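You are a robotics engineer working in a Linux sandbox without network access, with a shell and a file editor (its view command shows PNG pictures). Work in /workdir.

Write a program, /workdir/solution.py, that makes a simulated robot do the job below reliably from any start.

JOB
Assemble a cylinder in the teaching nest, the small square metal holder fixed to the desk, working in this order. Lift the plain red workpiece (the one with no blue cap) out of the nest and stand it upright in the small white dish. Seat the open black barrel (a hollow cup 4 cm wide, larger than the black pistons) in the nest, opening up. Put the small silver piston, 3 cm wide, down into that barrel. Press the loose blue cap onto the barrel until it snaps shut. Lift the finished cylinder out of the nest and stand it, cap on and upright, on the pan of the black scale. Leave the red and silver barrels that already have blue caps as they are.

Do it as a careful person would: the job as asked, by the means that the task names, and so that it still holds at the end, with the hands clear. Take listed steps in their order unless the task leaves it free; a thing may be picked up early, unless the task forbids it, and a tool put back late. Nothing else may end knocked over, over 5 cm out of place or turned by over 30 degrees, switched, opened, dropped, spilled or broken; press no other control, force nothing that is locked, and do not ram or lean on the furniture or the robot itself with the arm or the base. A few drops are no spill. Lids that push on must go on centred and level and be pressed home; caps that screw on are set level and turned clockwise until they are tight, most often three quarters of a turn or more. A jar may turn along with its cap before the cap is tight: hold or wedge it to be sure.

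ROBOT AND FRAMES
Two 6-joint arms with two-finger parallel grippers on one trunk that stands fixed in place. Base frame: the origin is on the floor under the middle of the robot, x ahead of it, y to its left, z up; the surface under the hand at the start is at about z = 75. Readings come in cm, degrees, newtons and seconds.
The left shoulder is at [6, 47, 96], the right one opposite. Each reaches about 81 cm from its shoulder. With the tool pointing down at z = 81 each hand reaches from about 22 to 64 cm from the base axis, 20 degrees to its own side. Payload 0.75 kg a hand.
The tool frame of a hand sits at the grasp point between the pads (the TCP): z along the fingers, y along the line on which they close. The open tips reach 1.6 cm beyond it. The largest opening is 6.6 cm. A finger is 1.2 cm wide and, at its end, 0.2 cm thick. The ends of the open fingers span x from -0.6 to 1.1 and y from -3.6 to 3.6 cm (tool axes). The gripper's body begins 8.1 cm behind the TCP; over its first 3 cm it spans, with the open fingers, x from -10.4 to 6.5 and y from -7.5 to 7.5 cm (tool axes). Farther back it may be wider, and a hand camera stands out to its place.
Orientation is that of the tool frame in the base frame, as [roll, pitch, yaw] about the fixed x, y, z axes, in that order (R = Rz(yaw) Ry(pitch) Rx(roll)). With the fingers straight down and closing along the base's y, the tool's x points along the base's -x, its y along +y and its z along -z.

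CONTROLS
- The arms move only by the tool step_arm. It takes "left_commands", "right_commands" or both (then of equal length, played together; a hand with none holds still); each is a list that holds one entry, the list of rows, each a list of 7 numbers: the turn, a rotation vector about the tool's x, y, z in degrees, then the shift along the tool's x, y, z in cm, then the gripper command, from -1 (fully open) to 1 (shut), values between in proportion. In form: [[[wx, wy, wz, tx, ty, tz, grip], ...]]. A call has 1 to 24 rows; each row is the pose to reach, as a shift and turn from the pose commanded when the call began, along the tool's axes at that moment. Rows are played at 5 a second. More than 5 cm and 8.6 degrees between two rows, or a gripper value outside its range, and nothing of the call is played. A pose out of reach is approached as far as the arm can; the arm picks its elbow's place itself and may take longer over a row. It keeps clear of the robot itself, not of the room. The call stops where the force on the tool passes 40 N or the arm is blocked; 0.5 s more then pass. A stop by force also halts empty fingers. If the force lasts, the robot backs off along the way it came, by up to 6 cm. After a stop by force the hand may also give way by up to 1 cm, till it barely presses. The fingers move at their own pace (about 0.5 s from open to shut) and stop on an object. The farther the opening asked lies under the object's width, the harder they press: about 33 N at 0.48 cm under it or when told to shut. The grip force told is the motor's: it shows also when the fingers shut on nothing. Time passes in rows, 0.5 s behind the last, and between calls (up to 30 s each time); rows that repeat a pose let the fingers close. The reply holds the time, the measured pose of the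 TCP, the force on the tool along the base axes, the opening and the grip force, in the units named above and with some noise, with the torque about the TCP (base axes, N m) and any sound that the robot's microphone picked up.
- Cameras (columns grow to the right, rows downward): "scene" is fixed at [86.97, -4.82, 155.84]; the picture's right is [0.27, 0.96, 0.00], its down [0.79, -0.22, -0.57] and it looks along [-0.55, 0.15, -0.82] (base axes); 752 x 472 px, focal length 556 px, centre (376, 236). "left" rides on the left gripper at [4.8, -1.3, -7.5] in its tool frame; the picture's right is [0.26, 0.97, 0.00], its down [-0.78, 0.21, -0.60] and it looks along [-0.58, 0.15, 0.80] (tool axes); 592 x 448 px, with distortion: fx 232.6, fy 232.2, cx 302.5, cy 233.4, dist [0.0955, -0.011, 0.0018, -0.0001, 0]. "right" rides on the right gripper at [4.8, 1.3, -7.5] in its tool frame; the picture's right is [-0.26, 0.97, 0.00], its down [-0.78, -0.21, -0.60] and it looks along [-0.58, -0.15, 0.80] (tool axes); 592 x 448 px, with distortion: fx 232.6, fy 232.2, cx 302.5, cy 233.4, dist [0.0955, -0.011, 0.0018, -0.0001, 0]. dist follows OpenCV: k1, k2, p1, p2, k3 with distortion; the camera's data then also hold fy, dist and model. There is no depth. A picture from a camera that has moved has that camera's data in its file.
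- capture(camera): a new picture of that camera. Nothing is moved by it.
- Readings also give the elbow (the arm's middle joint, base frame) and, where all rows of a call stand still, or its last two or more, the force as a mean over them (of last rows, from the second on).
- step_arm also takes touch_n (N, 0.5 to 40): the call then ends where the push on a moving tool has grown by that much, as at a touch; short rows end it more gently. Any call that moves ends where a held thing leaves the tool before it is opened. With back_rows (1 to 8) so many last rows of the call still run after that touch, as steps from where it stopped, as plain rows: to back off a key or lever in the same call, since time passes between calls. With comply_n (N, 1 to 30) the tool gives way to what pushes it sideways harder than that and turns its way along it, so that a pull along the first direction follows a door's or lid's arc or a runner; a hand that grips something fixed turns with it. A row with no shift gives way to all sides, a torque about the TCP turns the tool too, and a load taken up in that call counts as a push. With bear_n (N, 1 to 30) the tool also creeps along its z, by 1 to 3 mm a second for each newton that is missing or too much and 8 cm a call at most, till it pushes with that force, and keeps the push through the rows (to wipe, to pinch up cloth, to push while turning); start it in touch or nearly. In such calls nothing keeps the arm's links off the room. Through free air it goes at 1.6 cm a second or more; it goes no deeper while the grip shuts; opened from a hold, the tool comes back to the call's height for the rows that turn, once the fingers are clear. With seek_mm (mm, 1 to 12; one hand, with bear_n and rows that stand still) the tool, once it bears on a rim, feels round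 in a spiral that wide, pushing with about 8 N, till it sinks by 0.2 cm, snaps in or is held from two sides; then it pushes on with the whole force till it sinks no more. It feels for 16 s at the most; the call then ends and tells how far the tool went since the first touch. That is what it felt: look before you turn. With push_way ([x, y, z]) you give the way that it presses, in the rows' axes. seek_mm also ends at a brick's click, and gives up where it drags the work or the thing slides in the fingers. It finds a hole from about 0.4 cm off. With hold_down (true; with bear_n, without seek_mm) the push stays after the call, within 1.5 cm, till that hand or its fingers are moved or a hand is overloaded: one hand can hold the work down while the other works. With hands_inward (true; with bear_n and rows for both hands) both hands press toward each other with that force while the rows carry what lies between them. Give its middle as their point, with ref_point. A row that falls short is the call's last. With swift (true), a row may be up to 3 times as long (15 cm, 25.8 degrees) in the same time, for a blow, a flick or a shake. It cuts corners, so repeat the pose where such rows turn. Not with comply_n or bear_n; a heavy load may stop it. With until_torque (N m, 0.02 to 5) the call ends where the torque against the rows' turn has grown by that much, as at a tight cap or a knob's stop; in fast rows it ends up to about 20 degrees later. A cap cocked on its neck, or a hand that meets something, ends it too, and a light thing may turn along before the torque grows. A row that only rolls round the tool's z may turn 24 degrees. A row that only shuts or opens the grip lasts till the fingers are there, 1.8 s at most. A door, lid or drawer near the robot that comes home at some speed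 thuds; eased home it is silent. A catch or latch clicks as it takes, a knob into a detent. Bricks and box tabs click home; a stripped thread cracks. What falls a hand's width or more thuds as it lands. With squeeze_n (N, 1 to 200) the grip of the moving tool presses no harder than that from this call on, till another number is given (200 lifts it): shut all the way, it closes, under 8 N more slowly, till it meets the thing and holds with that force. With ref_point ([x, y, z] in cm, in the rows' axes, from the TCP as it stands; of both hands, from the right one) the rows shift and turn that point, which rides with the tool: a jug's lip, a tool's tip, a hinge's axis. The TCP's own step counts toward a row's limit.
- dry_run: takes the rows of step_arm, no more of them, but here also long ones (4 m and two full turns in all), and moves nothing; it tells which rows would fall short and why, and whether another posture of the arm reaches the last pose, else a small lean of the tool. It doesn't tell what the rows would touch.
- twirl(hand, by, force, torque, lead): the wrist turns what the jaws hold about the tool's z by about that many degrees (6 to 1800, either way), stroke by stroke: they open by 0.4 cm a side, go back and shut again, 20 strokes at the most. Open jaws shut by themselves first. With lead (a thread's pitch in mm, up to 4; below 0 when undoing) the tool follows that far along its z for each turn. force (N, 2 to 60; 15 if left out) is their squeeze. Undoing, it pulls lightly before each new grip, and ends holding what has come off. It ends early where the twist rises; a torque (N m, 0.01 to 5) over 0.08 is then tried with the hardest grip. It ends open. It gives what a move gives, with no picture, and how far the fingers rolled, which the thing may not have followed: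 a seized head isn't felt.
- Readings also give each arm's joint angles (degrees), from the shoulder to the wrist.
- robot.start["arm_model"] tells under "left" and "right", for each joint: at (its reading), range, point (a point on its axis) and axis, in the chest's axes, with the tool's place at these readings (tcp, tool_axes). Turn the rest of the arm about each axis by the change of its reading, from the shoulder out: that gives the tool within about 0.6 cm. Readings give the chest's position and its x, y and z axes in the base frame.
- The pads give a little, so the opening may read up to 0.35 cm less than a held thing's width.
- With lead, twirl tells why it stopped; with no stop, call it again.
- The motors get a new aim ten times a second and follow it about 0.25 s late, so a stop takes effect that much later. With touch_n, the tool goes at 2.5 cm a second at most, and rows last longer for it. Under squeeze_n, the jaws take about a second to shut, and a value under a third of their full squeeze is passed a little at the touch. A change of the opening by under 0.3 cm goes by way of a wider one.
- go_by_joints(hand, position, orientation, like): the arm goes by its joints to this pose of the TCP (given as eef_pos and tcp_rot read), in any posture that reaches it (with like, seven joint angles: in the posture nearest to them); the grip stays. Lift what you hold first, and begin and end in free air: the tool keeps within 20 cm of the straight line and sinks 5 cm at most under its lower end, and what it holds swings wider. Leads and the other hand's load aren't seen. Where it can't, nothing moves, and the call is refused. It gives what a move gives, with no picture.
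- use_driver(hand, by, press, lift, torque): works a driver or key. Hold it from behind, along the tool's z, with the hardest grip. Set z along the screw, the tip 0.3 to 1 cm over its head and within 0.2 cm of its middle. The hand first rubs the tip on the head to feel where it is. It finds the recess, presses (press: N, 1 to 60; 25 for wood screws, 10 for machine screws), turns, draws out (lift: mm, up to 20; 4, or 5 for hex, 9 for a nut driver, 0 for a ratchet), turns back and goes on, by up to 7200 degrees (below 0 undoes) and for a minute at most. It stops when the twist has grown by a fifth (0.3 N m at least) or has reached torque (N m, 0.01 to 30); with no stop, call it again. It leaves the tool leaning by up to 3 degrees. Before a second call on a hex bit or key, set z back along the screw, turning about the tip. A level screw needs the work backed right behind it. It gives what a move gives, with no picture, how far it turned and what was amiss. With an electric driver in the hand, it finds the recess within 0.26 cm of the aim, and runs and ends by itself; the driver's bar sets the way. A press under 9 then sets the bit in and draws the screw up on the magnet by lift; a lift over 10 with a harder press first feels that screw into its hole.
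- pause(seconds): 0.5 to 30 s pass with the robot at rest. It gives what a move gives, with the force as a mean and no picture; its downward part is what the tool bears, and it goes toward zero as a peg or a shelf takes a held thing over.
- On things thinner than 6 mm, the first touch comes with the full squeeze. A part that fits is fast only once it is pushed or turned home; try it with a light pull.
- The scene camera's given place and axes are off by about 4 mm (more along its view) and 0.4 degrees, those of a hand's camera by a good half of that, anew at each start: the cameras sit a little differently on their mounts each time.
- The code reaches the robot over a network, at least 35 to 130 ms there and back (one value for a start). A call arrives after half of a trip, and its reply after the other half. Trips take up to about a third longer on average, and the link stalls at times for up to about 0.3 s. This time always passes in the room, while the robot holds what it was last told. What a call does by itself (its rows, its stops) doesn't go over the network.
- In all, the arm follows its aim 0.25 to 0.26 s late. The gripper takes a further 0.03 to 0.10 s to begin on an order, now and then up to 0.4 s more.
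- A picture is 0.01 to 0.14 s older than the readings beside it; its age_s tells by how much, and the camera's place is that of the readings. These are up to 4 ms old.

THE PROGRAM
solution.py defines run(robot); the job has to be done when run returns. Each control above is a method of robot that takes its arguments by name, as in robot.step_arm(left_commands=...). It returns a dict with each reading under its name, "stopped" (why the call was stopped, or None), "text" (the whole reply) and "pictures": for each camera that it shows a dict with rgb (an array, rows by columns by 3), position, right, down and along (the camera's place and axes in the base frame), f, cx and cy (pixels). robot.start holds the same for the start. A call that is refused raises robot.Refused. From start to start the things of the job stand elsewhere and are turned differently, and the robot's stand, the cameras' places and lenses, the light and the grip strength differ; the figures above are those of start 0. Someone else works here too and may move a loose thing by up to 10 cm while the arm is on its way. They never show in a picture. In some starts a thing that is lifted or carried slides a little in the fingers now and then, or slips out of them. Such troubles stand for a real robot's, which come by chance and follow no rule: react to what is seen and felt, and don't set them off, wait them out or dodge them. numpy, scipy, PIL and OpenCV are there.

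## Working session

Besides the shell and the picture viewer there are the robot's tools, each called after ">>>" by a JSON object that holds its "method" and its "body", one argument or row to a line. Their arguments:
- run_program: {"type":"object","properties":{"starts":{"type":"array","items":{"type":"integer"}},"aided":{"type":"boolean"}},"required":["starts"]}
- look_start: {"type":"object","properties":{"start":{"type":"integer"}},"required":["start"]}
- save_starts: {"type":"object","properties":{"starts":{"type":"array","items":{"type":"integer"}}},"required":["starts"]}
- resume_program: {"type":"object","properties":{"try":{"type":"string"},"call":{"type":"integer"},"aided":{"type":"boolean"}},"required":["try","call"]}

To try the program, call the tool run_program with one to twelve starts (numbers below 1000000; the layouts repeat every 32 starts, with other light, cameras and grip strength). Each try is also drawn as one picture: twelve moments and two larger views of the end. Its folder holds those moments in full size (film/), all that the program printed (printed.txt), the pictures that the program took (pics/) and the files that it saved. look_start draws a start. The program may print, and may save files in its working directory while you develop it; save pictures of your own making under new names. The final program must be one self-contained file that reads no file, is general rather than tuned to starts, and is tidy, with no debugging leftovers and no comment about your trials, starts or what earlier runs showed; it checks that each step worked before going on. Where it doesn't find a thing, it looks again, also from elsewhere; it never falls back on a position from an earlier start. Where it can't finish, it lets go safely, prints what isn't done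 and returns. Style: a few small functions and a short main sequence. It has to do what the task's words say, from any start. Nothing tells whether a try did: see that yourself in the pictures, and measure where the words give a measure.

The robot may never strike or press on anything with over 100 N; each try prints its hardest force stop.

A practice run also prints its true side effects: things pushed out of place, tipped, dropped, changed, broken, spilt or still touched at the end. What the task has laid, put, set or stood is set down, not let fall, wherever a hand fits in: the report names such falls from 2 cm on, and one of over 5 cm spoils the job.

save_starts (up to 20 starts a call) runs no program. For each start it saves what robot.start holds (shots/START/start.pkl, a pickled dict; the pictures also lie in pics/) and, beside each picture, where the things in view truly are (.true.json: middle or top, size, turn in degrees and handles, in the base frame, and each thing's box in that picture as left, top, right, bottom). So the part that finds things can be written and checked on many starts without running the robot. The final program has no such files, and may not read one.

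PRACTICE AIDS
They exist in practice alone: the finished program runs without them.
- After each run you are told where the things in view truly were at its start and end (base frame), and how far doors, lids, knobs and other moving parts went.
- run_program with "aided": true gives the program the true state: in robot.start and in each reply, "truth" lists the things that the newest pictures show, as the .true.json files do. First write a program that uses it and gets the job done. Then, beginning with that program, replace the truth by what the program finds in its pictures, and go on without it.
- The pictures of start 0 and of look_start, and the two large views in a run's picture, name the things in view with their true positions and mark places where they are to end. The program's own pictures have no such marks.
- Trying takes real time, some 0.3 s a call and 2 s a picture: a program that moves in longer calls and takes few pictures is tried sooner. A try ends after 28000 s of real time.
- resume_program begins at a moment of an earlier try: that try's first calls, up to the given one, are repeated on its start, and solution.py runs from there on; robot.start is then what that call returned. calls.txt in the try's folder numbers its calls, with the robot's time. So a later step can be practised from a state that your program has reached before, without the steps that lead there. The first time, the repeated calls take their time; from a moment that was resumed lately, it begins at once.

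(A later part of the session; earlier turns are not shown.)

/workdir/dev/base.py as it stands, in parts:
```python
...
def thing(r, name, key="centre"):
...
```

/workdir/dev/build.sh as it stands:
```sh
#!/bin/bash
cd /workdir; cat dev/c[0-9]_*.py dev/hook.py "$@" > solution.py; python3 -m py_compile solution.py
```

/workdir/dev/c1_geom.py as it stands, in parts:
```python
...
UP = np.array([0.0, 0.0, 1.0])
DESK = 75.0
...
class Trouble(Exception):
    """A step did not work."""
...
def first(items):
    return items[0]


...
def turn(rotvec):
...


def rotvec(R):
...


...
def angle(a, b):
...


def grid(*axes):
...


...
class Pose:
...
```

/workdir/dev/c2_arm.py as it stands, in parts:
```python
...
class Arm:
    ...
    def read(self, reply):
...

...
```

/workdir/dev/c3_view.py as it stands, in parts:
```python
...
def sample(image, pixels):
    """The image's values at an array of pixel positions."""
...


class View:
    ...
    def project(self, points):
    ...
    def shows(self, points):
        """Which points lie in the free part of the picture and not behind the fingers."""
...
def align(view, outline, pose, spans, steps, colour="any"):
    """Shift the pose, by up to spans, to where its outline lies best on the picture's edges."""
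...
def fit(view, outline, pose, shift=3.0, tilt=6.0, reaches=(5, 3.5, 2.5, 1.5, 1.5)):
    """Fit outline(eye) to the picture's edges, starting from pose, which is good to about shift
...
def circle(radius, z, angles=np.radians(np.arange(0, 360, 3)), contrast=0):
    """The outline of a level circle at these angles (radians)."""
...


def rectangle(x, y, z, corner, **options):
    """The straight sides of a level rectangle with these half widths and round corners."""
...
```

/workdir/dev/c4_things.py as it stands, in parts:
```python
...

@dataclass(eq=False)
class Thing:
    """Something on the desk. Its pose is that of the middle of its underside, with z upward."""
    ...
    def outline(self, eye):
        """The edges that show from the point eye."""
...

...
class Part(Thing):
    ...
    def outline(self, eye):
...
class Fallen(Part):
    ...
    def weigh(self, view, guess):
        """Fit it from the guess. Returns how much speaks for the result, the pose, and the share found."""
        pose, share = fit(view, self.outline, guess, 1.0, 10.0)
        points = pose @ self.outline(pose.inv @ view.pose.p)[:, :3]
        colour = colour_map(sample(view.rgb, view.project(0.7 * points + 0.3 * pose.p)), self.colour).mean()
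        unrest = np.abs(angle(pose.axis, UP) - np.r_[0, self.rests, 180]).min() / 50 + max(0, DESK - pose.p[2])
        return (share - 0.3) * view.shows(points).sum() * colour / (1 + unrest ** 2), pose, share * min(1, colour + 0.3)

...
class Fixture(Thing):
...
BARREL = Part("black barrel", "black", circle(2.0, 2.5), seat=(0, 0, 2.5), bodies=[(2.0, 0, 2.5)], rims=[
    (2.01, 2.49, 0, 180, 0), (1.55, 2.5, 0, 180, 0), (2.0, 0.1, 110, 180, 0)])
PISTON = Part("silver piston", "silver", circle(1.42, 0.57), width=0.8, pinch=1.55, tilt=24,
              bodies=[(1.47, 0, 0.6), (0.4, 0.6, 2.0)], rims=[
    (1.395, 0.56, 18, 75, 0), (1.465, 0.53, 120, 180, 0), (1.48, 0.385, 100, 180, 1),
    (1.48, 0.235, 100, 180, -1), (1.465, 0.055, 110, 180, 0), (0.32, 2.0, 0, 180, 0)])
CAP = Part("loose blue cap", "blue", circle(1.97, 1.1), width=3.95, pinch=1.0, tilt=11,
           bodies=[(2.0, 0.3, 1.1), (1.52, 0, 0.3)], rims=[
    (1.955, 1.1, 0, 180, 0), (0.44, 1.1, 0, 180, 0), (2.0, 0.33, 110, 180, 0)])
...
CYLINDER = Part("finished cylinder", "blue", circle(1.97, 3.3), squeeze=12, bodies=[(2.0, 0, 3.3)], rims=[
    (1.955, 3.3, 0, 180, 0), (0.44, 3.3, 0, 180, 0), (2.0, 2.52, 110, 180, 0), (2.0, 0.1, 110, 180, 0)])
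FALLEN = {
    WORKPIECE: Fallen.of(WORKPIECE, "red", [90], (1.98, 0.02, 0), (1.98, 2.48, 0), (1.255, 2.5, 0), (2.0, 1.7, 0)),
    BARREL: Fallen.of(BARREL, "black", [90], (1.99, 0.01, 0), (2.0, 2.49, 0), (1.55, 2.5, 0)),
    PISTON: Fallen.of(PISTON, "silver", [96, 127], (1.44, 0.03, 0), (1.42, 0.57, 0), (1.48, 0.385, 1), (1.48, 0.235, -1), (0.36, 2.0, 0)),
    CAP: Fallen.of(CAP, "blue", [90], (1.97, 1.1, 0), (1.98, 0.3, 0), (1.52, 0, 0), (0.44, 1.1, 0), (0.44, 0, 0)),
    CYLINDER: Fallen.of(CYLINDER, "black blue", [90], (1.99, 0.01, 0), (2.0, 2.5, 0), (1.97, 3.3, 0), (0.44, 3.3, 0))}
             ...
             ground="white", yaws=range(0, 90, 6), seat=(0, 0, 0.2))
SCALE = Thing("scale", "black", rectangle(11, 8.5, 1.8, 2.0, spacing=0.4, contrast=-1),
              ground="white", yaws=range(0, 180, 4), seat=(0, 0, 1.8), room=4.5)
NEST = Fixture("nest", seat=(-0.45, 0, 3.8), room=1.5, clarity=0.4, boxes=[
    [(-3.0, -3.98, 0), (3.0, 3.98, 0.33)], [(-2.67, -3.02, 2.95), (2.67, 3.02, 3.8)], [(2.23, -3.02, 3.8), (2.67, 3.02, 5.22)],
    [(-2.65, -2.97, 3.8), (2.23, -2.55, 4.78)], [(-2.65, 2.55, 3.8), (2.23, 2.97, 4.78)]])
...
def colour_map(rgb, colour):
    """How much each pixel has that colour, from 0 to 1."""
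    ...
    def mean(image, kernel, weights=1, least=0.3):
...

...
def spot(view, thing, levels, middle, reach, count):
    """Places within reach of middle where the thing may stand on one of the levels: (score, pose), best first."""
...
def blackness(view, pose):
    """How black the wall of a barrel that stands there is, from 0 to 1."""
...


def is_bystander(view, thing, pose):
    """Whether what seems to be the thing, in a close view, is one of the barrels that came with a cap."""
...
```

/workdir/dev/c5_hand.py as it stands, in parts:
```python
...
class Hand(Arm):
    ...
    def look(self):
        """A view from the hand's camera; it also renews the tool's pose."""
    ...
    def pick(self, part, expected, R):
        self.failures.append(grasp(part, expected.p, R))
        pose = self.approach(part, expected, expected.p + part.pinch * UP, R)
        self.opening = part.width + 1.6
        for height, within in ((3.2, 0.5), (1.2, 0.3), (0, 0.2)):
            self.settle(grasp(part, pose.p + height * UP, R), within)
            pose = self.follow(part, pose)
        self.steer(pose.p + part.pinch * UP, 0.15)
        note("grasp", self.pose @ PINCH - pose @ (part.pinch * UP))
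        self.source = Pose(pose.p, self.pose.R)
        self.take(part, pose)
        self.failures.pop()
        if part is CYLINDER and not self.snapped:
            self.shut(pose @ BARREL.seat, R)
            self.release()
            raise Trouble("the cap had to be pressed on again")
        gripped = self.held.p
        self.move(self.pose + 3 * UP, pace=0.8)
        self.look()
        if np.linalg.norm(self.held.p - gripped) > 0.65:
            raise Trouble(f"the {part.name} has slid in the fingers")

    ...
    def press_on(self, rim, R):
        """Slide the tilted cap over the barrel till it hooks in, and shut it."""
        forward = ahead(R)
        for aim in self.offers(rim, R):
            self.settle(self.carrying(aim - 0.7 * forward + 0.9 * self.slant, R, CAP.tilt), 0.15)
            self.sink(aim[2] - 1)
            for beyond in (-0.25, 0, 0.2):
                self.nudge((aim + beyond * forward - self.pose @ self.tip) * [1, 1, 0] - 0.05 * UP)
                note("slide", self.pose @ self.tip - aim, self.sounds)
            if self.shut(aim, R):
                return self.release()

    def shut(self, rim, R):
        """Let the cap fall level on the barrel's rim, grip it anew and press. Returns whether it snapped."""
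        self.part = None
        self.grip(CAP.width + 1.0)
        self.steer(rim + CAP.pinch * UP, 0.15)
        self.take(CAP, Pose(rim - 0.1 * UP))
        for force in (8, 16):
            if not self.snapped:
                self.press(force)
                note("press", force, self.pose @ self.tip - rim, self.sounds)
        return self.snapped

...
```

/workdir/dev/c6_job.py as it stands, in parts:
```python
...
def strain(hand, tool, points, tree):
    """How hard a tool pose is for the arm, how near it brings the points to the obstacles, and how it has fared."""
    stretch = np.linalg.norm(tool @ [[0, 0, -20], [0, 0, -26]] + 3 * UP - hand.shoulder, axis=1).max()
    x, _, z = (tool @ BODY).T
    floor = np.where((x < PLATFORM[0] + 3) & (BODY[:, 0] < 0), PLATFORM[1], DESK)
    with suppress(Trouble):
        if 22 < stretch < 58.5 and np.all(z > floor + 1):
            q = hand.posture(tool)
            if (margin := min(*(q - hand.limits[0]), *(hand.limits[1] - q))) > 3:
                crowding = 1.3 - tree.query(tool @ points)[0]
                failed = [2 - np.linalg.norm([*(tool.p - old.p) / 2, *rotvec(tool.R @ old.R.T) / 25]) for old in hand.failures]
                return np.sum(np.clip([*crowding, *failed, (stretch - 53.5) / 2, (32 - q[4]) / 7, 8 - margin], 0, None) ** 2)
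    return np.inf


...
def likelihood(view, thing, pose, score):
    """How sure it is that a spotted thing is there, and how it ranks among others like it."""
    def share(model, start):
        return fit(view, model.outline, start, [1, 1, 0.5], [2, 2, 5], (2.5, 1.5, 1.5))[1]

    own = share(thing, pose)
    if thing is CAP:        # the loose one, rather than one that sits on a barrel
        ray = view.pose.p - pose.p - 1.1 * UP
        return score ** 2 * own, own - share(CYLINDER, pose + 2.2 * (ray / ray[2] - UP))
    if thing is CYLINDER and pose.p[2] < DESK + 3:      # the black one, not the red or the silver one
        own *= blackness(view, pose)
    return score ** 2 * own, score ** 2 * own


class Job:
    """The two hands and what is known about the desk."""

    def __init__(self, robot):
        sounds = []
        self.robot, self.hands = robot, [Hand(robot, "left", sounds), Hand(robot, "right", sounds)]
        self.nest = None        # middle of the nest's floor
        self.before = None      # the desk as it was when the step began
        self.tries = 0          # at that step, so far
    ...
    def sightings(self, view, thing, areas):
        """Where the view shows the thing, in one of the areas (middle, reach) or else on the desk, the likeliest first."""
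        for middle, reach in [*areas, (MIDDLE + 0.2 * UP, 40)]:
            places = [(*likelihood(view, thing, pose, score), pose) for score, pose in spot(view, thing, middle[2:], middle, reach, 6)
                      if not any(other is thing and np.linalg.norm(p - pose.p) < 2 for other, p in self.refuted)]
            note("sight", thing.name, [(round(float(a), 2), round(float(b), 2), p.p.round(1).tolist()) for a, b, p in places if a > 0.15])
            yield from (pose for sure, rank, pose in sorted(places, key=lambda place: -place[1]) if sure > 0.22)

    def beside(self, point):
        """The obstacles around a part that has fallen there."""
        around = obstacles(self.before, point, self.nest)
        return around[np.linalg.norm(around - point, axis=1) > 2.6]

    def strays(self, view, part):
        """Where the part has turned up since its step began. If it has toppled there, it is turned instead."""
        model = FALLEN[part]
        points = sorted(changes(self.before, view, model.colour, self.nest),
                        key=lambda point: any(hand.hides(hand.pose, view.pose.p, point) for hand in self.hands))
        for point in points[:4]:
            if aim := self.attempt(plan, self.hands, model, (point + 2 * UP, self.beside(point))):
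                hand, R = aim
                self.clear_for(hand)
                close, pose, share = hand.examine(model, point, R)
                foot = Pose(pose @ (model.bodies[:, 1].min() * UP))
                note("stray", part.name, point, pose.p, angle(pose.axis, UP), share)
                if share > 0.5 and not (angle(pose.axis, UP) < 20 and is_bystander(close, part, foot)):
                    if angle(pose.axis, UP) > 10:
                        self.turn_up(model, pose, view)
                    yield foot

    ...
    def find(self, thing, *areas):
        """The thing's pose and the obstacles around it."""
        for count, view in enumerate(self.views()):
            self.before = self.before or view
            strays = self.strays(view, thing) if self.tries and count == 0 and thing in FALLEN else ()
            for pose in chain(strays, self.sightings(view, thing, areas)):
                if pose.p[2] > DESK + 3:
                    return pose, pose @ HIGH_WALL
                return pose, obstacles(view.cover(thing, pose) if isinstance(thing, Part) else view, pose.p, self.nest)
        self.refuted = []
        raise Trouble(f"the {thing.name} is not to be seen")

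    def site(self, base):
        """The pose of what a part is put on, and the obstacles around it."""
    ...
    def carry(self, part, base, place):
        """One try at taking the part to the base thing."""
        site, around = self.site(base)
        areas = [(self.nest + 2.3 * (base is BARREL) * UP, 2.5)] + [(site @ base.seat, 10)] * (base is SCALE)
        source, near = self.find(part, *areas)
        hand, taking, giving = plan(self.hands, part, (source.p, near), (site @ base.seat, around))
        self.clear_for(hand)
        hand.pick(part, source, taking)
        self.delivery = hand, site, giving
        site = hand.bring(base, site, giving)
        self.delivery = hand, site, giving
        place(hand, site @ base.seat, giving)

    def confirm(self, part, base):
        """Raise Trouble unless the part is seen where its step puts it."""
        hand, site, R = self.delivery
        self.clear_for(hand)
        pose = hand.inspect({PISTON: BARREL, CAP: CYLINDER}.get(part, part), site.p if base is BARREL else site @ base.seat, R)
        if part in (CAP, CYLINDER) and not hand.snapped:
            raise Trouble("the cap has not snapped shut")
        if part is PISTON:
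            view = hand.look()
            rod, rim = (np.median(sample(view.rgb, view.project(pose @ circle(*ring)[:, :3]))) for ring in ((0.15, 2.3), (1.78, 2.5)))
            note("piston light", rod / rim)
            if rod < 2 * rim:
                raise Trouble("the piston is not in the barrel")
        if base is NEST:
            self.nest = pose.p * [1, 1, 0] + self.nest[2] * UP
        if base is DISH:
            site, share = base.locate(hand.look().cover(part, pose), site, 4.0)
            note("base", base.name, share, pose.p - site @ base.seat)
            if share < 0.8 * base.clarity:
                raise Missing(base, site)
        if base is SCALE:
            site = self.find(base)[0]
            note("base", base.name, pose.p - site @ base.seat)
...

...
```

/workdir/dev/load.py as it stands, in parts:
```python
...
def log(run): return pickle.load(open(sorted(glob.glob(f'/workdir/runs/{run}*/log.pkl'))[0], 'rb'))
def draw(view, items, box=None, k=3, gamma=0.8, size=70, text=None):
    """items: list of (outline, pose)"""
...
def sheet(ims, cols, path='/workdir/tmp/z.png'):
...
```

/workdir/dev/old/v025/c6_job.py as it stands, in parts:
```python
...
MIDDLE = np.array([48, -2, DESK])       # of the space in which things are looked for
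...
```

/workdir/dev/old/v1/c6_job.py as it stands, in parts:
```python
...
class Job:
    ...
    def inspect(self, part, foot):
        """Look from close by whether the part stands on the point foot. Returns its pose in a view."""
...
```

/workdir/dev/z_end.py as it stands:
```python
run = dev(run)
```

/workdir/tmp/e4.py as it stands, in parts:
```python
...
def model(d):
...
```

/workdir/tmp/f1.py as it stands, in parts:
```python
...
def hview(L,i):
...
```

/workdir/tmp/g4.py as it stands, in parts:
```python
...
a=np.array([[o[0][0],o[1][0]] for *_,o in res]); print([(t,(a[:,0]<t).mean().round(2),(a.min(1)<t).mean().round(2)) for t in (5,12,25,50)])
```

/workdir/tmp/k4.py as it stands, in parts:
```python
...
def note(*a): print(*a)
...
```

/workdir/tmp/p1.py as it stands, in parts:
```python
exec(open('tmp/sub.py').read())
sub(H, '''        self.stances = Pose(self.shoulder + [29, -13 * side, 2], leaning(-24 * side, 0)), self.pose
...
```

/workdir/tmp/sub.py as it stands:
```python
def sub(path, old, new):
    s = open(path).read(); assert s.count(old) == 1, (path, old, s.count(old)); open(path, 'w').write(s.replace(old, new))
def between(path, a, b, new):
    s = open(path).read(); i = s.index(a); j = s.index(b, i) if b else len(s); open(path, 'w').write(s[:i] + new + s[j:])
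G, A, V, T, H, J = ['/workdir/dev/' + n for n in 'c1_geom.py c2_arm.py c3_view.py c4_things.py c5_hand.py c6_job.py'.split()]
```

```bash
cd /workdir && cat > tmp/p9.py <<'EOF'
exec(open('tmp/f1.py').read())
for d in sorted(glob.glob('runs/02[3-9]_start*')+glob.glob('runs/03*_start*')):
    try: L=pickle.load(open(d+'/log.pkl','rb'))
    except: continue
    seen={}; hands=[]
    for i,l in enumerate(L):
        r=l['r']
        if 'left_eef_pos' in r: hands.append((i,np.array([r['left_eef_pos'],r['right_eef_pos']])))
        for t in r.get('truth') or []:
            if 'centre' not in t or t['name'] in('black piston','yellow piston tray'): continue
            c=np.array(t['centre']); name=t['name']
            if name=='blue barrel cap':
                if abs(c[2]-75.5)>0.15: continue
            if name in seen and np.linalg.norm(c-seen[name][1])>1.2:
                j,o=seen[name]
                near=min([np.linalg.norm(h-o,axis=1).min() for k,h in hands if j-1<=k<=i] or [99])
                if near>5 and abs(c[2]-o[2])<0.3: print(d[5:],name,j,i,o,'->',c,'nearest hand',round(near,1))
            seen[name]=(i,c)
EOF
python3 tmp/p9.py
```

```text
023_start7 silver piston 76 77 [59.7 -3.5 76.4] -> [59.4 -9.5 76.4] nearest hand 6.7
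025_start17 silver piston 78 79 [59.7 -3.5 76.4] -> [58.9 -6.4 76.4] nearest hand 7.0
026_start1 silver piston 95 96 [ 37.7 -16.6  75.9] -> [ 35.8 -18.8  75.9] nearest hand 13.7
026_start11 red workpiece 120 121 [24.9 -3.2 77.1] -> [20.4 -4.5 77. ] nearest hand 17.6
026_start16 blue barrel cap 95 96 [ 42.  -10.7  75.5] -> [ 40.7 -11.6  75.5] nearest hand 9.0
026_start16 black cylinder barrel 96 97 [38.6 -3.  77. ] -> [37.1  1.5 77. ] nearest hand 8.5
026_start16 silver cylinder barrel 125 126 [ 50.  -16.   76.2] -> [ 50.1 -18.2  76.2] nearest hand 12.5
026_start18 silver piston 54 55 [ 28.9 -11.2  76.4] -> [ 27.5 -13.   76.4] nearest hand 11.9
026_start6 white weighing dish 120 121 [45.3 -6.7 75.6] -> [45.8 -5.6 75.6] nearest hand 14.2
026_start9 red cylinder barrel 114 115 [ 45.  -19.   76.2] -> [ 46.2 -19.1  76.2] nearest hand 15.4
027_start10 white weighing dish 28 29 [34.9 16.6 75.6] -> [34.  17.9 75.6] nearest hand 10.4
027_start10 silver piston 305 306 [54.1 -4.9 76. ] -> [54.9 -2.8 76. ] nearest hand 9.6
027_start10 marker pen 391 392 [54.   0.  75.9] -> [54.5  1.1 75.8] nearest hand 10.9
027_start11 black cylinder barrel 95 96 [ 53.8 -15.5  77. ] -> [ 53.6 -20.5  77. ] nearest hand 13.1
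027_start11 reject bin 290 291 [83.2 20.  81.3] -> [84.1 18.8 81.3] nearest hand 14.8
027_start3 red workpiece 68 69 [41.3 -3.3 76.2] -> [40.9  5.6 76.2] nearest hand 5.2
027_start7 black cylinder barrel 76 77 [ 56.6 -17.7  76.2] -> [ 54.7 -20.1  76.2] nearest hand 7.8
027_start7 silver cylinder barrel 321 322 [ 50.  -12.2  76.2] -> [ 51.4 -10.2  76.2] nearest hand 7.1
028_start36 marker pen 213 214 [54.  10.  75.9] -> [54.2 13.7 75.8] nearest hand 10.7
028_start45 black cylinder barrel 82 83 [ 55.8 -18.2  76.2] -> [ 57.8 -15.9  76.2] nearest hand 5.7
028_start45 marker pen 226 227 [54.   5.  75.9] -> [54.3  8.3 75.8] nearest hand 10.7
030_start66 black cylinder barrel 129 130 [ 57.5 -23.3  76.2] -> [ 57.1 -26.3  76.2] nearest hand 5.3
030_start66 marker pen 275 276 [54.   0.  75.9] -> [53.9 -1.4 75.8] nearest hand 12.7
030_start73 black cylinder barrel 44 45 [ 66.5 -19.5  76.2] -> [ 66.5 -16.2  76.2] nearest hand 8.2
030_start73 black cylinder barrel 45 46 [ 66.5 -16.2  76.2] -> [ 66.4 -11.7  76.2] nearest hand 8.4
031_start102 silver piston 251 252 [65.6 -8.  76.4] -> [ 64.6 -10.9  76.4] nearest hand 6.3
031_start102 marker pen 373 374 [59.   0.  75.9] -> [59.  -1.8 75.8] nearest hand 13.5
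031_start79 black cylinder barrel 41 42 [ 52.2 -18.4  76.2] -> [ 54.7 -16.7  76.2] nearest hand 7.7
031_start79 marker pen 167 168 [49.   5.  75.9] -> [48.9  2.9 75.8] nearest hand 12.6
031_start83 red workpiece 33 34 [36.9  6.8 76.2] -> [31.5  4.8 76.2] nearest hand 8.9
031_start96 marker pen 198 199 [54.  10.  75.9] -> [54.1 13.8 75.8] nearest hand 11.8
033_start109 silver piston 101 102 [59.7 -3.5 76.4] -> [59.  -6.5 76.4] nearest hand 7.2
033_start110 black cylinder barrel 43 44 [ 61.9 -21.   76.2] -> [ 64.5 -26.8  76.2] nearest hand 7.7
033_start112 black cylinder barrel 43 44 [ 72.1 -25.7  76.2] -> [ 68.5 -29.9  76.2] nearest hand 7.3
```

```bash
cd /workdir && cat > tmp/p10.py <<'EOF'
exec(open('tmp/f1.py').read())
ims=[]
for run,i,p in (('033_start112',157,[49.21,-15.8,74.33]),('033_start112',166,[48.81,-14.89,75.46]),('033_start112',177,[47.79,-10.17,76.98]),('033_start1',307,[49.8,-16.32,74.84]),('033_start1',222,[58.99,15.8,76.4]),('033_start1',310,[50.92,-14.53,76.2])):
    L=pickle.load(open('runs/'+run+'/log.pkl','rb')); v=hview(L,i); P=Pose(np.array(p)); print(blackness(v,P))
    ims.append(draw(v,[(CYLINDER.outline,P)],size=90,k=2))
sheet(ims,3)
EOF
python3 tmp/p10.py
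```

```text
0.6666667
0.6245682
1.0
0.010339088
1.0
0.0
```

View /workdir/tmp/z.png

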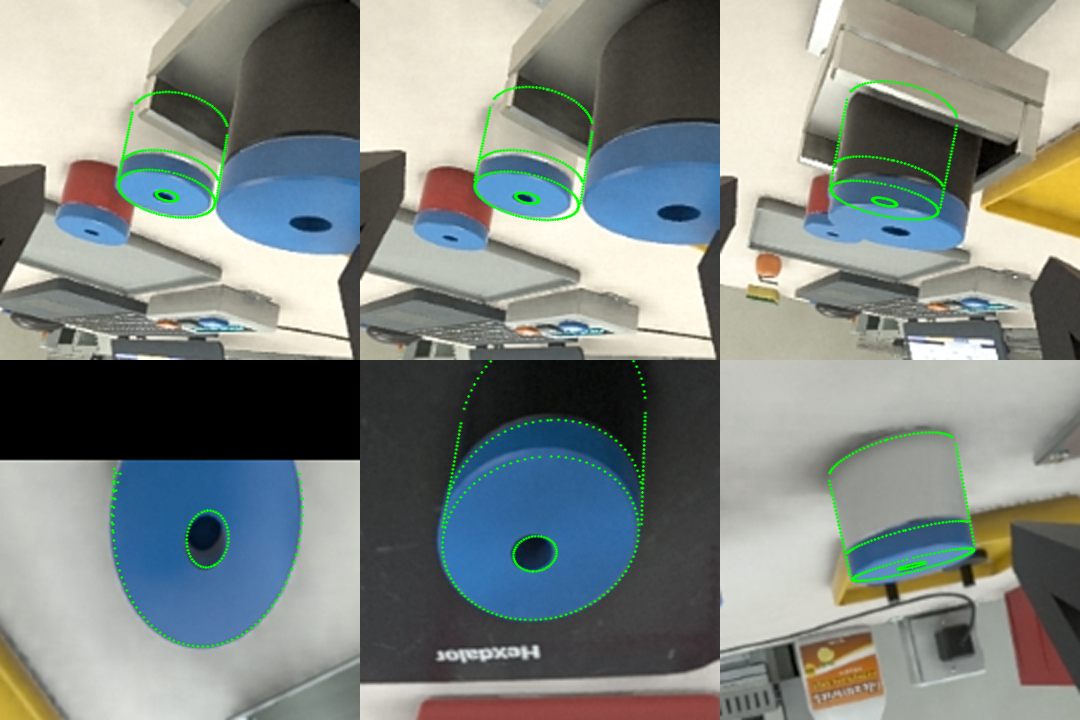

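```bash
cd /workdir && mkdir -p dev/old/v033 && cp dev/c[0-9]_*.py dev/old/v033/ && cat > tmp/p11.py <<'EOF'
exec(open('tmp/sub.py').read())
sub(T, '''        points = pose @ self.outline(pose.inv @ view.pose.p)[:, :3]
        colour = colour_map(sample(view.rgb, view.project(0.7 * points + 0.3 * pose.p)), self.colour).mean()
''', '''        marks = self.outline(pose.inv @ view.pose.p)[:, :3]
        rgb, ends = sample(view.rgb, view.project(pose @ (marks * [0.7, 0.7, 0.8]))), self.colour.split()
        colour = np.where(marks[:, 2] < 0.8, colour_map(rgb, ends[0]), colour_map(rgb, ends[-1])).mean()
''')
sub(T, "view.shows(points).sum() * colour", "view.shows(pose @ marks).sum() * colour")
sub(T, '''@dataclass(eq=False)
class Fixture(Thing):''', '''class Pan(Thing):
    """A thing so wide that a close view shows little but its colour."""

    def locate(self, view, expected, reach):
        points = expected @ np.vstack([circle(radius, self.seat[2])[:, :3] for radius in (2.5, 4, 5.5)])
        shown = view.shows(points)
        return expected, colour_map(sample(view.rgb, view.project(points)), self.colour) @ shown / (shown.sum() + 1)


@dataclass(eq=False)
class Fixture(Thing):''')
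sub(T, '''SCALE = Thing("scale", "black", rectangle(11, 8.5, 1.8, 2.0, spacing=0.4, contrast=-1),
              ground="white", yaws=range(0, 180, 4), seat=(0, 0, 1.8), room=4.5)''', '''SCALE = Pan("scale", "black", rectangle(11, 8.5, 1.6, 2.0, spacing=0.4, contrast=-1),
            ground="white", yaws=range(0, 180, 4), seat=(0, 0, 1.6), room=4.5)''')
sub(J, '''                      if not any(other is thing and np.linalg.norm(p - pose.p) < 2 for other, p in self.refuted)]
''', '''                      if not self.stood_by(thing, pose)
                      and not any(other is thing and np.linalg.norm(p - pose.p) < 2 for other, p in self.refuted)]
''')
sub(J, '''    def beside(self, point):''', '''    def stood_by(self, thing, pose):
        """Whether what seems to be the finished cylinder stood on the desk while that was still in the nest."""
        cap = np.vstack([circle(radius, DESK + 3.3)[:, :3] for radius in (1, 2)]) + pose.p * [1, 1, 0]
        blue = colour_map(sample(self.before.rgb, self.before.project(cap)), "blue")
        return thing is CYLINDER and pose.p[2] < DESK + 3 and blue.mean() > 0.15

    def beside(self, point):''')
sub(J, '''                if share > 0.5 and not (angle(pose.axis, UP) < 20 and is_bystander(close, part, foot)):
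''', '''                other = self.stood_by(part, pose) or angle(pose.axis, UP) < 20 and is_bystander(close, part, foot)
                if share > 0.5 and not other:
''')
sub(J, "[(self.nest + 2.3 * (base is BARREL) * UP, 2.5)]", "[(self.nest + 2.3 * (base is BARREL) * UP, 4)]")
EOF
python3 tmp/p11.py; cat > tmp/p12.py <<'EOF'
exec(open('tmp/f1.py').read())
import re
M=FALLEN[CYLINDER]
for d in sorted(glob.glob('runs/02[7-9]_start*')+glob.glob('runs/03*_start*')):
    try: N=open(d+'/notes.txt').read().splitlines()
    except: continue
    S=[l for l in N if 'stray finished' in l]
    if not S: continue
    L=pickle.load(open(d+'/log.pkl','rb'))
    for l in S[:5]:
        i=int(re.match(r'\[(\d+)',l).group(1)); a=re.findall(r'\[([^\]]*)\]',l); pt=np.array(a[1].split(),float); old=l.split(']')[-1].split()
        if float(old[1])<0.4: continue
        try: v=hview(L,i)
        except Exception as x: continue
        p,s=M.locate(v,Pose(pt+0.4*UP),3.3)
        tb=[t['centre'] for t in v.truth if t['name']=='black cylinder barrel' and 'centre' in t]; tc=[np.array(t['centre']) for t in v.truth if t['name']=='blue barrel cap']
        tr=''
        if tb and tc:
            c=min(tc,key=lambda c:np.linalg.norm(c-tb[0])); tr=f'true {np.array(tb[0])} tilt {angle(c-tb[0],UP):.0f} err {angle(c-tb[0],p.axis):.0f} sep {np.linalg.norm(c-tb[0]):.1f}'
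        print(d[5:],i,'old',old,'new',p.p,round(angle(p.axis,UP)),round(s,2),tr,flush=True)
EOF
time python3 tmp/p12.py
```

```text
027_start0 532 old ['0.46', '0.66'] new [57.43 19.86 78.63] 1 0.7 true [57.3 19.7 78. ] tilt 0 err 1 sep 1.6
027_start0 569 old ['2.7', '0.63'] new [57.54 23.03 78.76] 2 0.62 true [57.4 22.8 78. ] tilt 0 err 2 sep 1.7
027_start5 480 old ['90.63', '0.41'] new [54.89  7.1  77.39] 32 0.65 true [55.   7.7 77.1] tilt 32 err 2 sep 1.5
027_start5 494 old ['0.96', '0.8'] new [ 50.17 -18.95  76.67] 1 0.85 true [55.   7.7 77.1] tilt 88 err 89 sep 19.4
027_start5 512 old ['89.41', '0.45'] new [54.88  7.07 77.4 ] 33 0.66 true [55.   7.7 77.1] tilt 32 err 2 sep 1.5
028_start36 227 old ['90.95', '0.75'] new [55.4   7.7  77.02] 91 0.63 true [55.5  7.3 77. ] tilt 94 err 4 sep 1.5
028_start36 246 old ['90.9', '0.76'] new [55.4   7.71 77.  ] 91 0.64 true [55.5  7.3 77. ] tilt 94 err 4 sep 1.5
028_start36 265 old ['90.96', '0.75'] new [55.44  7.71 77.03] 91 0.65 true [55.5  7.3 77. ] tilt 94 err 4 sep 1.5
028_start36 284 old ['90.88', '0.75'] new [55.41  7.72 77.01] 91 0.64 true [55.5  7.3 77. ] tilt 94 err 4 sep 1.5
028_start36 303 old ['91.0', '0.75'] new [55.42  7.69 77.04] 91 0.64 true [55.5  7.3 77. ] tilt 94 err 4 sep 1.5
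028_start45 239 old ['6.84', '0.87'] new [50.55  3.84 76.5 ] 7 0.87 true [51.2  4.1 76.5] tilt 8 err 2 sep 1.5
028_start46 193 old ['0.28', '0.86'] new [52.63 -6.61 80.59] 0 0.87 true [52.7 -6.9 80. ] tilt 0 err 0 sep 1.6
028_start46 224 old ['18.21', '0.83'] new [53.36 -5.38 81.15] 18 0.82 true [53.4 -5.6 80.6] tilt 16 err 2 sep 1.5
028_start46 262 old ['0.07', '0.85'] new [ 37.43 -17.33  76.68] 0 0.87 true [ 37.5 -17.7  76.2] tilt 0 err 0 sep 1.6
030_start66 290 old ['1.1', '0.78'] new [53.89  0.52 76.73] 1 0.74 true [54.5  1.8 76.2] tilt 0 err 1 sep 1.6
030_start72 189 old ['1.35', '0.76'] new [54.02  6.08 78.48] 1 0.67 true [53.8  5.2 78. ] tilt 0 err 1 sep 1.6
031_start102 387 old ['2.23', '0.74'] new [58.03  1.84 77.08] 2 0.67 true [57.6  1.7 76.2] tilt 0 err 2 sep 1.6
031_start79 181 old ['0.67', '0.81'] new [48.55  5.5  76.86] 0 0.79 true [48.7  6.  76.2] tilt 0 err 0 sep 1.6
031_start96 212 old ['91.63', '0.61'] new [54.2   9.61 77.04] 92 0.5 true [53.6  9.6 77. ] tilt 109 err 43 sep 4.6
031_start96 246 old ['0.91', '0.64'] new [57.67  7.58 74.73] 1 0.57 true [33.4 -8.8 76.2] tilt 85 err 85 sep 16.9
031_start96 251 old ['160.18', '0.94'] new [34.4  -8.27 75.43] 143 0.31 true [33.4 -8.8 76.2] tilt 85 err 72 sep 16.9
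031_start96 270 old ['0.98', '0.64'] new [57.72  7.54 74.71] 1 0.58 true [33.4 -8.8 76.2] tilt 85 err 85 sep 16.9
032_start100 182 old ['0.49', '0.66'] new [57.12 22.92 78.85] 0 0.66 true [57.3 22.9 78. ] tilt 0 err 0 sep 1.7
033_start1 222 old ['177.37', '0.63'] new [59.02 15.79 78.02] 2 0.72 true [58.8 15.9 78. ] tilt 0 err 2 sep 1.6
033_start1 262 old ['178.37', '0.82'] new [31.    9.38 76.74] 3 0.78 true [30.1  8.8 76.2] tilt 0 err 3 sep 1.6
033_start1 307 old ['177.86', '0.99'] new [ 49.77 -16.33  76.58] 3 0.97 true [ 31.7 -11.5  76.2] tilt 0 err 3 sep 1.6
033_start110 203 old ['2.92', '0.74'] new [64.02 14.67 77.94] 3 0.74 true [63.9 14.8 78. ] tilt 0 err 3 sep 1.6
real	7m36.114s
user	7m42.132s
sys	0m8.682s
```

```bash
cd /workdir && cat > tmp/p13.py <<'EOF'
exec(open('tmp/sub.py').read())
between(T, '''        rgb, ends = sample(view.rgb''', '''    def locate(self, view, expected, reach):
        ends, dice''', '''        rgb = sample(view.rgb, view.project(pose @ (marks * [0.7, 0.7, 0.8])))
        maps = [colour_map(rgb, colour) for colour in self.colour.split()]       # from the lower end to the upper
        support = (share - 0.3) * view.shows(pose @ marks).sum() * np.where(marks[:, 2] < 0.8, maps[0], maps[-1]).mean()
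        unrest = np.abs(angle(pose.axis, UP) - np.r_[0, self.rests, 180]).min() / 50 + max(0, DESK - pose.p[2])
        return support / (1 + unrest ** 2), pose, share * min(1, np.max(maps, 0).mean() + 0.3)

''')
EOF
python3 tmp/p13.py; sed -n '/def weigh/,/def locate/p' dev/c4_things.py; grep -v "steer\|sink" runs/033_start111/notes.txt | awk -F'[][]' '$2<=70' | cut -c1-200 | head -50; grep -v "steer\|sink" runs/033_start98/notes.txt | grep -B8 -A25 TROUBLE | cut -c1-200
```

```text
    def weigh(self, view, guess):
        """Fit it from the guess. Returns how much speaks for the result, the pose, and the share found."""
        pose, share = fit(view, self.outline, guess, 1.0, 10.0)
        marks = self.outline(pose.inv @ view.pose.p)[:, :3]
        rgb = sample(view.rgb, view.project(pose @ (marks * [0.7, 0.7, 0.8])))
        maps = [colour_map(rgb, colour) for colour in self.colour.split()]       # from the lower end to the upper
        support = (share - 0.3) * view.shows(pose @ marks).sum() * np.where(marks[:, 2] < 0.8, maps[0], maps[-1]).mean()
        unrest = np.abs(angle(pose.axis, UP) - np.r_[0, self.rests, 180]).min() / 50 + max(0, DESK - pose.p[2])
        return support / (1 + unrest ** 2), pose, share * min(1, np.max(maps, 0).mean() + 0.3)

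    def locate(self, view, expected, reach):
[5] sight red workpiece [(0.48, 0.48, [43.9, -1.0, 78.8])]
[6] sight white dish [(0.53, 0.53, [33.0, 17.3, 75.2])]
[7] sight red workpiece [(0.47, 0.47, [43.9, -1.0, 78.8])]
[7] plan red workpiece left [(1.1, 22, [54.0, 47.0, 65.0, -9.0, 47.0, 22.0]), (1.6, 22, [56.0, 23.0, 120.0, -39.0, 29.0, 87.0])]
[9] left calibrate [ 0.1  -0.09 -0.25] 0.96
[9] left measure red workpiece [43.15 -2.17 79.16] [0.03 1.03] 0.77
[11] left follow red workpiece [43.13 -2.   79.11] [-0.33  0.19] 0.61 skew [-0.78  0.59  0.32]
[13] left follow red workpiece [43.09 -2.03 79.1 ] [0.34 0.26] 0.7 skew [-0.74  0.97  0.3 ]
[15] left follow red workpiece [43.08 -1.99 79.11] [0.06 0.05] 0.67 skew [-1.12  0.85  0.46]
[15] grasp [-0.02 -0.04  0.01]
[19] left held [1.03 0.01 2.94] [-0.38 -0.   -0.93] 0.84 3.84
[20] TROUBLE the left arm was stopped: stopped in row 13 (left hand): the held thing left the tool; the commanded pose is now the measured one
[24] left measure red workpiece [33.04 17.29 75.4 ] [0. 0.] 0
[26] left measure red workpiece [33.04 17.29 75.4 ] [0. 0.] 0
[26] TROUBLE the red workpiece is not at [33.  17.3 75.4]
[29] plan red workpiece left [(0.0, 4, [49.0, 41.0, 78.0, 1.0, 55.0, -1.0])]
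[32] stray red workpiece [39.75  7.75 76.3 ] [39.34  7.19 76.4 ] 0.75 0.8
[32] plan red workpiece left [(0.7, 4, [49.0, 44.0, 77.0, 4.0, 56.0, -33.0]), (0.0, 4, [47.0, 26.0, 112.0, 2.0, 38.0, -2.0])]
[34] left measure red workpiece [39.41  7.16 75.17] [-1.53  0.26] 0.86
[36] left follow red workpiece [39.18  7.15 75.14] [ 0.3  -0.11] 0.85 skew [0.26 1.36 0.36]
[38] left follow red workpiece [39.2   7.17 75.16] [-0.25  0.02] 0.82 skew [-0.01  1.21  0.38]
[40] left follow red workpiece [39.17  7.15 75.16] [0.15 0.07] 0.8 skew [0.23 1.27 0.36]
[40] grasp [-0.03 -0.04  0.05]
[44] left held [ 0.53 -0.03  3.14] [-0.08  0.01 -1.  ] 0.89 3.84
[46] left held [ 0.53 -0.03  3.13] [-0.08  0.01 -1.  ] 0.82 3.84
[46] left measure white dish [31.97 16.5  75.19] [-0.4   0.03] 0.94
[48] left held [ 0.53 -0.04  3.13] [-0.08  0.02 -1.  ] 0.84 3.84
[48] left follow white dish [31.93 16.5  75.27] [-0.17  0.36] 0.94 skew [0.07 1.31 0.38]
[50] left held [ 0.53 -0.04  3.14] [-0.08  0.02 -1.  ] 0.85 3.84
[50] left follow white dish [31.96 16.48 75.25] [0.17 0.53] 0.96 skew [0.07 1.31 0.38]
[56] set down [ 0.09 -0.14  0.08]
[62] left measure red workpiece [31.94 16.33 75.61] [0.6  0.05] 0.87
[62] inspect red workpiece [ 0.08 -0.15  0.15]
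[63] base white dish 0.96 [ 0.01 -0.14  0.19]
[65] sight black barrel []
[65] sight black barrel [(0.57, 0.57, [52.5, -17.9, 75.2])]
[65] plan black barrel right [(0.3, 16, [32.0, 42.0, 82.0, -0.0, 40.0, -0.0]), (0.5, 16, [51.0, 47.0, 65.0, -0.0, 52.0, -0.0])]
[68] right calibrate [-0.14  0.   -0.01] 0.96
[68] right measure black barrel [ 52.22 -18.07  74.88] [-1.42  0.95] 0.94
[70] right follow black barrel [ 51.99 -17.89  74.9 ] [0.16 0.02] 0.89 skew [-1.49  0.7   0.44]
[9] sight red workpiece [(0.54, 0.54, [47.0, -6.5, 78.8])]
[9] plan red workpiece right [(0.7, 22, [47.0, 41.0, 78.0, -10.0, 41.0, 23.0]), (0.7, 22, [68.0, 51.0, 65.0, 0.0, 42.0, -0.0])]
[13] right calibrate [-0.25 -0.03  0.36] 0.97
[13] right measure red workpiece [47.27 -6.23 78.88] [ 2.58 -2.77] 0.82
[15] right follow red workpiece [47.67 -6.55 79.  ] [-0.51 -0.08] 0.84 skew [ 3.41 -0.87 -1.39]
[17] right follow red workpiece [47.62 -6.6  79.01] [0.04 0.27] 0.81 skew [ 3.25 -0.38 -1.31]
[19] right follow red workpiece [47.62 -6.58 79.02] [ 0.01 -0.13] 0.8 skew [ 3.05 -0.55 -1.23]
[19] grasp [0.09 0.09 0.02]
[22] TROUBLE the right arm was stopped: stopped in row 8 (right hand): the held thing left the tool; the commanded pose is now the measured one
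[29] plan red workpiece right [(0.1, 10, [44.0, 41.0, 70.0, 4.0, 60.0, -2.0])]
[32] stray red workpiece [44.99 -7.8  81.  ] [47.11 -6.79 80.22] 0.73 0.75
[32] plan red workpiece right [(0.7, 22, [45.0, 40.0, 79.0, -4.0, 40.0, 19.0]), (0.7, 22, [67.0, 52.0, 64.0, 5.0, 43.0, -4.0])]
[34] right measure red workpiece [47.01 -7.14 79.  ] [0.   0.06] 0.87
[36] right follow red workpiece [47.01 -7.05 79.01] [-0.17 -0.06] 0.84 skew [ 3.11 -0.52 -1.25]
[38] right follow red workpiece [46.96 -7.1  79.02] [0.11 0.29] 0.81 skew [ 3.08 -0.34 -1.24]
[40] right follow red workpiece [46.98 -7.11 79.03] [0.02 0.09] 0.81 skew [ 2.89 -0.58 -1.17]
[40] grasp [0.15 0.02 0.03]
[44] right held [1.23 0.01 2.91] [-0.38 -0.   -0.93] 0.85 3.86
[46] right held [1.22 0.01 2.92] [-0.38 -0.01 -0.93] 0.86 3.86
[46] right measure white dish [29.38 10.57 75.41] [-0.61 -0.95] 0.9
[48] right held [1.22 0.01 2.92] [-0.37 -0.01 -0.93] 0.85 3.86
[48] right follow white dish [29.57 10.68 75.47] [-2.19 -0.21] 0.77 skew [ 2.83 -0.64 -1.15]
[50] right held [1.22 0.01 2.92] [-0.37 -0.01 -0.93] 0.88 3.86
[50] right follow white dish [29.58 10.74 75.49] [-0.46 -1.03] 0.78 skew [ 2.83 -0.64 -1.15]
[56] set down [0.07 0.52 0.2 ]
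[62] right measure red workpiece [29.83 11.42 75.86] [-0.04 -1.21] 0.87
[62] inspect red workpiece [0.25 0.51 0.13]
[63] base white dish 0.97 [0.06 0.38 0.15]
[67] sight black barrel []
[67] sight black barrel [(0.67, 0.67, [56.2, -23.8, 75.2])]
[67] plan black barrel right [(0.3, 16, [24.0, 43.0, 81.0, 6.0, 40.0, -4.0]), (0.3, 16, [44.0, 42.0, 73.0, 5.0, 48.0, -3.0])]
[71] right measure black barrel [ 56.99 -24.04  75.1 ] [-0.51  0.28] 0.9
[73] right follow black barrel [ 56.91 -23.98  75.1 ] [-0.01 -0.09] 0.83 skew [ 2.77  0.85 -1.13]
[75] right follow black barrel [ 56.92 -24.01  75.13] [ 0.   -0.02] 0.81 skew [ 2.85  0.89 -1.15]
```

```bash
cd /workdir && cat > dev/final.sh <<'EOF'
#!/bin/bash
cd /workdir; cat dev/c[0-9]_*.py | grep -v '^ *note(' > "${1:-solution.py}"; python3 -m py_compile "${1:-solution.py}"
EOF
chmod +x dev/final.sh; dev/final.sh tmp/final.py; wc tmp/final.py; awk 'length>120{print FILENAME": "FNR": "length}' tmp/final.py | wc -l; awk 'length>120{print FNR": "$0}' tmp/final.py; cat > tmp/lint.py <<'EOF'
import ast,sys,collections
src=open(sys.argv[1]).read(); t=ast.parse(src)
loads=collections.Counter(n.id for n in ast.walk(t) if isinstance(n,ast.Name) and isinstance(n.ctx,ast.Load))
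attrs=collections.Counter(n.attr for n in ast.walk(t) if isinstance(n,ast.Attribute) and isinstance(n.ctx,ast.Load))
for n in ast.walk(t):
    if isinstance(n,(ast.Import,ast.ImportFrom)):
        for a in n.names:
            if not loads[a.asname or a.name]: print('unused import',a.name)
    if isinstance(n,(ast.FunctionDef,ast.ClassDef)) and not loads[n.name] and not attrs[n.name] and not n.name.startswith('__'): print('unused def',n.name)
    if isinstance(n,ast.FunctionDef):
        st={x.id for x in ast.walk(n) if isinstance(x,ast.Name) and isinstance(x.ctx,ast.Store)}|{a.arg for a in n.args.args}
        ld={x.id for x in ast.walk(n) if isinstance(x,ast.Name) and isinstance(x.ctx,ast.Load)}
        for v in st-ld-{'_','self'}: print('unused var',n.name,v)
        if n.end_lineno-n.lineno>22: print('long',n.name,n.end_lineno-n.lineno)
    if isinstance(n,ast.Attribute) and isinstance(n.ctx,ast.Store) and not attrs[n.attr]: print('unused attr',n.attr)
for n in t.body:
    if isinstance(n,ast.Assign):
        for x in ast.walk(n.targets[0]):
            if isinstance(x,ast.Name) and not loads[x.id]: print('unused global',x.id)
EOF
python3 tmp/lint.py tmp/final.py
```

```text
 1270  8445 65160 tmp/final.py
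13
168:         return np.array([0, -0.15 - load, -0.4, 0, -0.15, 0]) + way * np.array([0.17, load - 0.15, 0.35, 0.24, 0.3, 0.24])
460:         guesses = [align(view, self.outline, expected @ Pose(rise * UP, turn([0, 0, yaw])), (2.4, 2.4, 0.15), [0.15] * 3)
519:         hidden = [(np.hypot(x, y) < radius - 0.04) & (z > low + 0.02) & (z < high - 0.02) for radius, low, high in self.bodies]
590:     PISTON: Fallen.of(PISTON, "silver", [96, 127], (1.44, 0.03, 0), (1.42, 0.57, 0), (1.48, 0.385, 1), (1.48, 0.235, -1), (0.36, 2.0, 0)),
599:     [(-3.0, -3.98, 0), (3.0, 3.98, 0.33)], [(-2.67, -3.02, 2.95), (2.67, 3.02, 3.8)], [(2.23, -3.02, 3.8), (2.67, 3.02, 5.22)],
1019:                 failed = [2 - np.linalg.norm([*(tool.p - old.p) / 2, *rotvec(tool.R @ old.R.T) / 25]) for old in hand.failures]
1020:                 return np.sum(np.clip([*crowding, *failed, (stretch - 53.5) / 2, (32 - q[4]) / 7, 8 - margin], 0, None) ** 2)
1034:     """The hand best suited to take the part from one station (foot, obstacles) to another, and its tool axes at each."""
1058:     """Of these ways to hold a part, with that axis in the tool's frame, the best for laying it down: cost, tool axes."""
1127:         """Where the view shows the thing, in one of the areas (middle, reach) or else on the desk, the likeliest first."""
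1129:             places = [(*likelihood(view, thing, pose, score), pose) for score, pose in spot(view, thing, middle[2:], middle, reach, 6)
1209:         pose = hand.inspect({PISTON: BARREL, CAP: CYLINDER}.get(part, part), site.p if base is BARREL else site @ base.seat, R)
1214:             rod, rim = (np.median(sample(view.rgb, view.project(pose @ circle(*ring)[:, :3]))) for ring in ((0.15, 2.3), (1.78, 2.5)))
long fit 25
long likeness 23
unused def run
unused var outline eye
unused var locate reach
unused var locate reach
unused var shut R
unused var sightings rank
```

```bash
cd /workdir && cat > tmp/p14.py <<'EOF'
exec(open('tmp/sub.py').read())
sub(A, '''        return np.array([0, -0.15 - load, -0.4, 0, -0.15, 0]) + way * np.array([0.17, load - 0.15, 0.35, 0.24, 0.3, 0.24])
''', '''        sag, friction = np.array([[0, -0.15 - load, -0.4, 0, -0.15, 0], [0.17, load - 0.15, 0.35, 0.24, 0.3, 0.24]])
        return sag + way * friction
''')
sub(T, '''        guesses = [align(view, self.outline, expected @ Pose(rise * UP, turn([0, 0, yaw])), (2.4, 2.4, 0.15), [0.15] * 3)
                   for rise, yaw in grid(np.arange(-0.9, 1, 0.45), (-3, 0, 3)).reshape(-1, 2)]
''', '''        starts = [Pose(rise * UP, turn([0, 0, yaw])) for rise in np.arange(-0.9, 1, 0.45) for yaw in (-3, 0, 3)]
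        guesses = [align(view, self.outline, expected @ start, (2.4, 2.4, 0.15), [0.15] * 3) for start in starts]
''')
sub(T, '''        hidden = [(np.hypot(x, y) < radius - 0.04) & (z > low + 0.02) & (z < high - 0.02) for radius, low, high in self.bodies]
''', '''        hidden = [(np.hypot(x, y) < r - 0.04) & (z > low + 0.02) & (z < high - 0.02) for r, low, high in self.bodies]
''')
sub(T, '''[96, 127], (1.44, 0.03, 0), (1.42, 0.57, 0), (1.48, 0.385, 1), (1.48, 0.235, -1), (0.36, 2.0, 0)),
''', '''[96, 127], (1.44, 0.03, 0), (1.42, 0.57, 0), (1.48, 0.385, 1),
                      (1.48, 0.235, -1), (0.36, 2.0, 0)),
''')
between(T, '''    [(-3.0, -3.98, 0), (3.0''', '''HIGH_WALL''', '''    [(-3.0, -3.98, 0), (3.0, 3.98, 0.33)], [(-2.67, -3.02, 2.95), (2.67, 3.02, 3.8)],
    [(-2.65, -2.97, 3.8), (2.23, -2.55, 4.78)], [(-2.65, 2.55, 3.8), (2.23, 2.97, 4.78)],
    [(2.23, -3.02, 3.8), (2.67, 3.02, 5.22)]])
''')
between(J, '''                crowding = 1.3''', '''    return np.inf
''', '''                novelty = [np.linalg.norm([*(tool.p - old.p) / 2, *rotvec(tool.R @ old.R.T) / 25])
                           for old in hand.failures]
                excess = np.r_[1.3 - tree.query(tool @ points)[0], np.subtract(2, novelty),
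                               (stretch - 53.5) / 2, (32 - q[4]) / 7, 8 - margin]
                return np.sum(excess.clip(0) ** 2)
''')
sub(J, "The hand best suited to take the part from one station (foot, obstacles) to another, and its tool axes at each.",
       "The best hand for taking the part from one station (foot, obstacles) to the next, and its axes at each.")
sub(J, "Of these ways to hold a part, with that axis in the tool's frame, the best for laying it down: cost, tool axes.",
       "Of these ways to hold a part with that axis (tool frame), the best for laying it down: cost, tool axes.")
between(J, '''        """Where the view shows the thing, in one''', '''    def stood_by''', '''        """Where the view shows the thing, in one of the areas (middle, reach) or else on the desk, best first."""
        for middle, reach in [*areas, (MIDDLE + 0.2 * UP, 40)]:
            places = [(*likelihood(view, thing, pose, score), pose)
                      for score, pose in spot(view, thing, middle[2:], middle, reach, 6)
                      if not self.ruled_out(thing, pose)]
            note("sight", thing.name, [(round(float(a), 2), round(float(b), 2), p.p.round(1).tolist()) for a, b, p in places if a > 0.15])
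            yield from (pose for _, sure, pose in sorted(places, key=first, reverse=True) if sure > 0.22)

    def ruled_out(self, thing, pose):
        missed = any(other is thing and np.linalg.norm(point - pose.p) < 2 for other, point in self.refuted)
        return missed or self.stood_by(thing, pose)

''')
between(J, '''    """How sure it is that a spotted''', '''class Job:''', '''    """How a spotted thing ranks among others like it, and how sure it is that it is there."""
    def share(model, start):
        return fit(view, model.outline, start, [1, 1, 0.5], [2, 2, 5], (2.5, 1.5, 1.5))[1]

    own = share(thing, pose)
    if thing is CAP:        # the loose one, rather than one that sits on a barrel
        ray = view.pose.p - pose.p - 1.1 * UP
        return own - share(CYLINDER, pose + 2.2 * (ray / ray[2] - UP)), score ** 2 * own
    if thing is CYLINDER and pose.p[2] < DESK + 3:      # the black one, not the red or the silver one
        own *= blackness(view, pose)
    return score ** 2 * own, score ** 2 * own


def has_piston(view, barrel):
    """Whether the light end of the piston's rod shows in the dark barrel."""
    rod, rim = (np.median(sample(view.rgb, view.project(barrel @ circle(radius, z)[:, :3])))
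                for radius, z in ((0.15, 2.3), (1.78, 2.5)))
    note("piston light", rod / rim)
    return rod > 2 * rim


''')
between(J, '''        pose = hand.inspect({PISTON''', '''        if base is NEST:''', '''        foot = site.p if base is BARREL else site @ base.seat
        pose = hand.inspect({PISTON: BARREL, CAP: CYLINDER}.get(part, part), foot, R)
        if part in (CAP, CYLINDER) and not hand.snapped:
            raise Trouble("the cap has not snapped shut")
        if part is PISTON and not has_piston(hand.look(), pose):
            raise Trouble("the piston is not in the barrel")
''')
sub(H, "self.shut(pose @ BARREL.seat, R)", "self.shut(pose @ BARREL.seat)")
sub(H, "self.shut(aim, R)", "self.shut(aim)")
sub(H, "def shut(self, rim, R):", "def shut(self, rim):")
EOF
python3 tmp/p14.py; sed -i 's/for a, b, p in places if a > 0.15/for a, b, p in places if b > 0.15/' dev/c6_job.py; dev/final.sh tmp/final.py;  awk 'length>120{print FNR": "$0}' tmp/final.py; python3 tmp/lint.py tmp/final.py; dev/build.sh dev/z_end.py
```

```text
long fit 25
long likeness 23
unused def run
unused var outline eye
unused var locate reach
unused var locate reach
```

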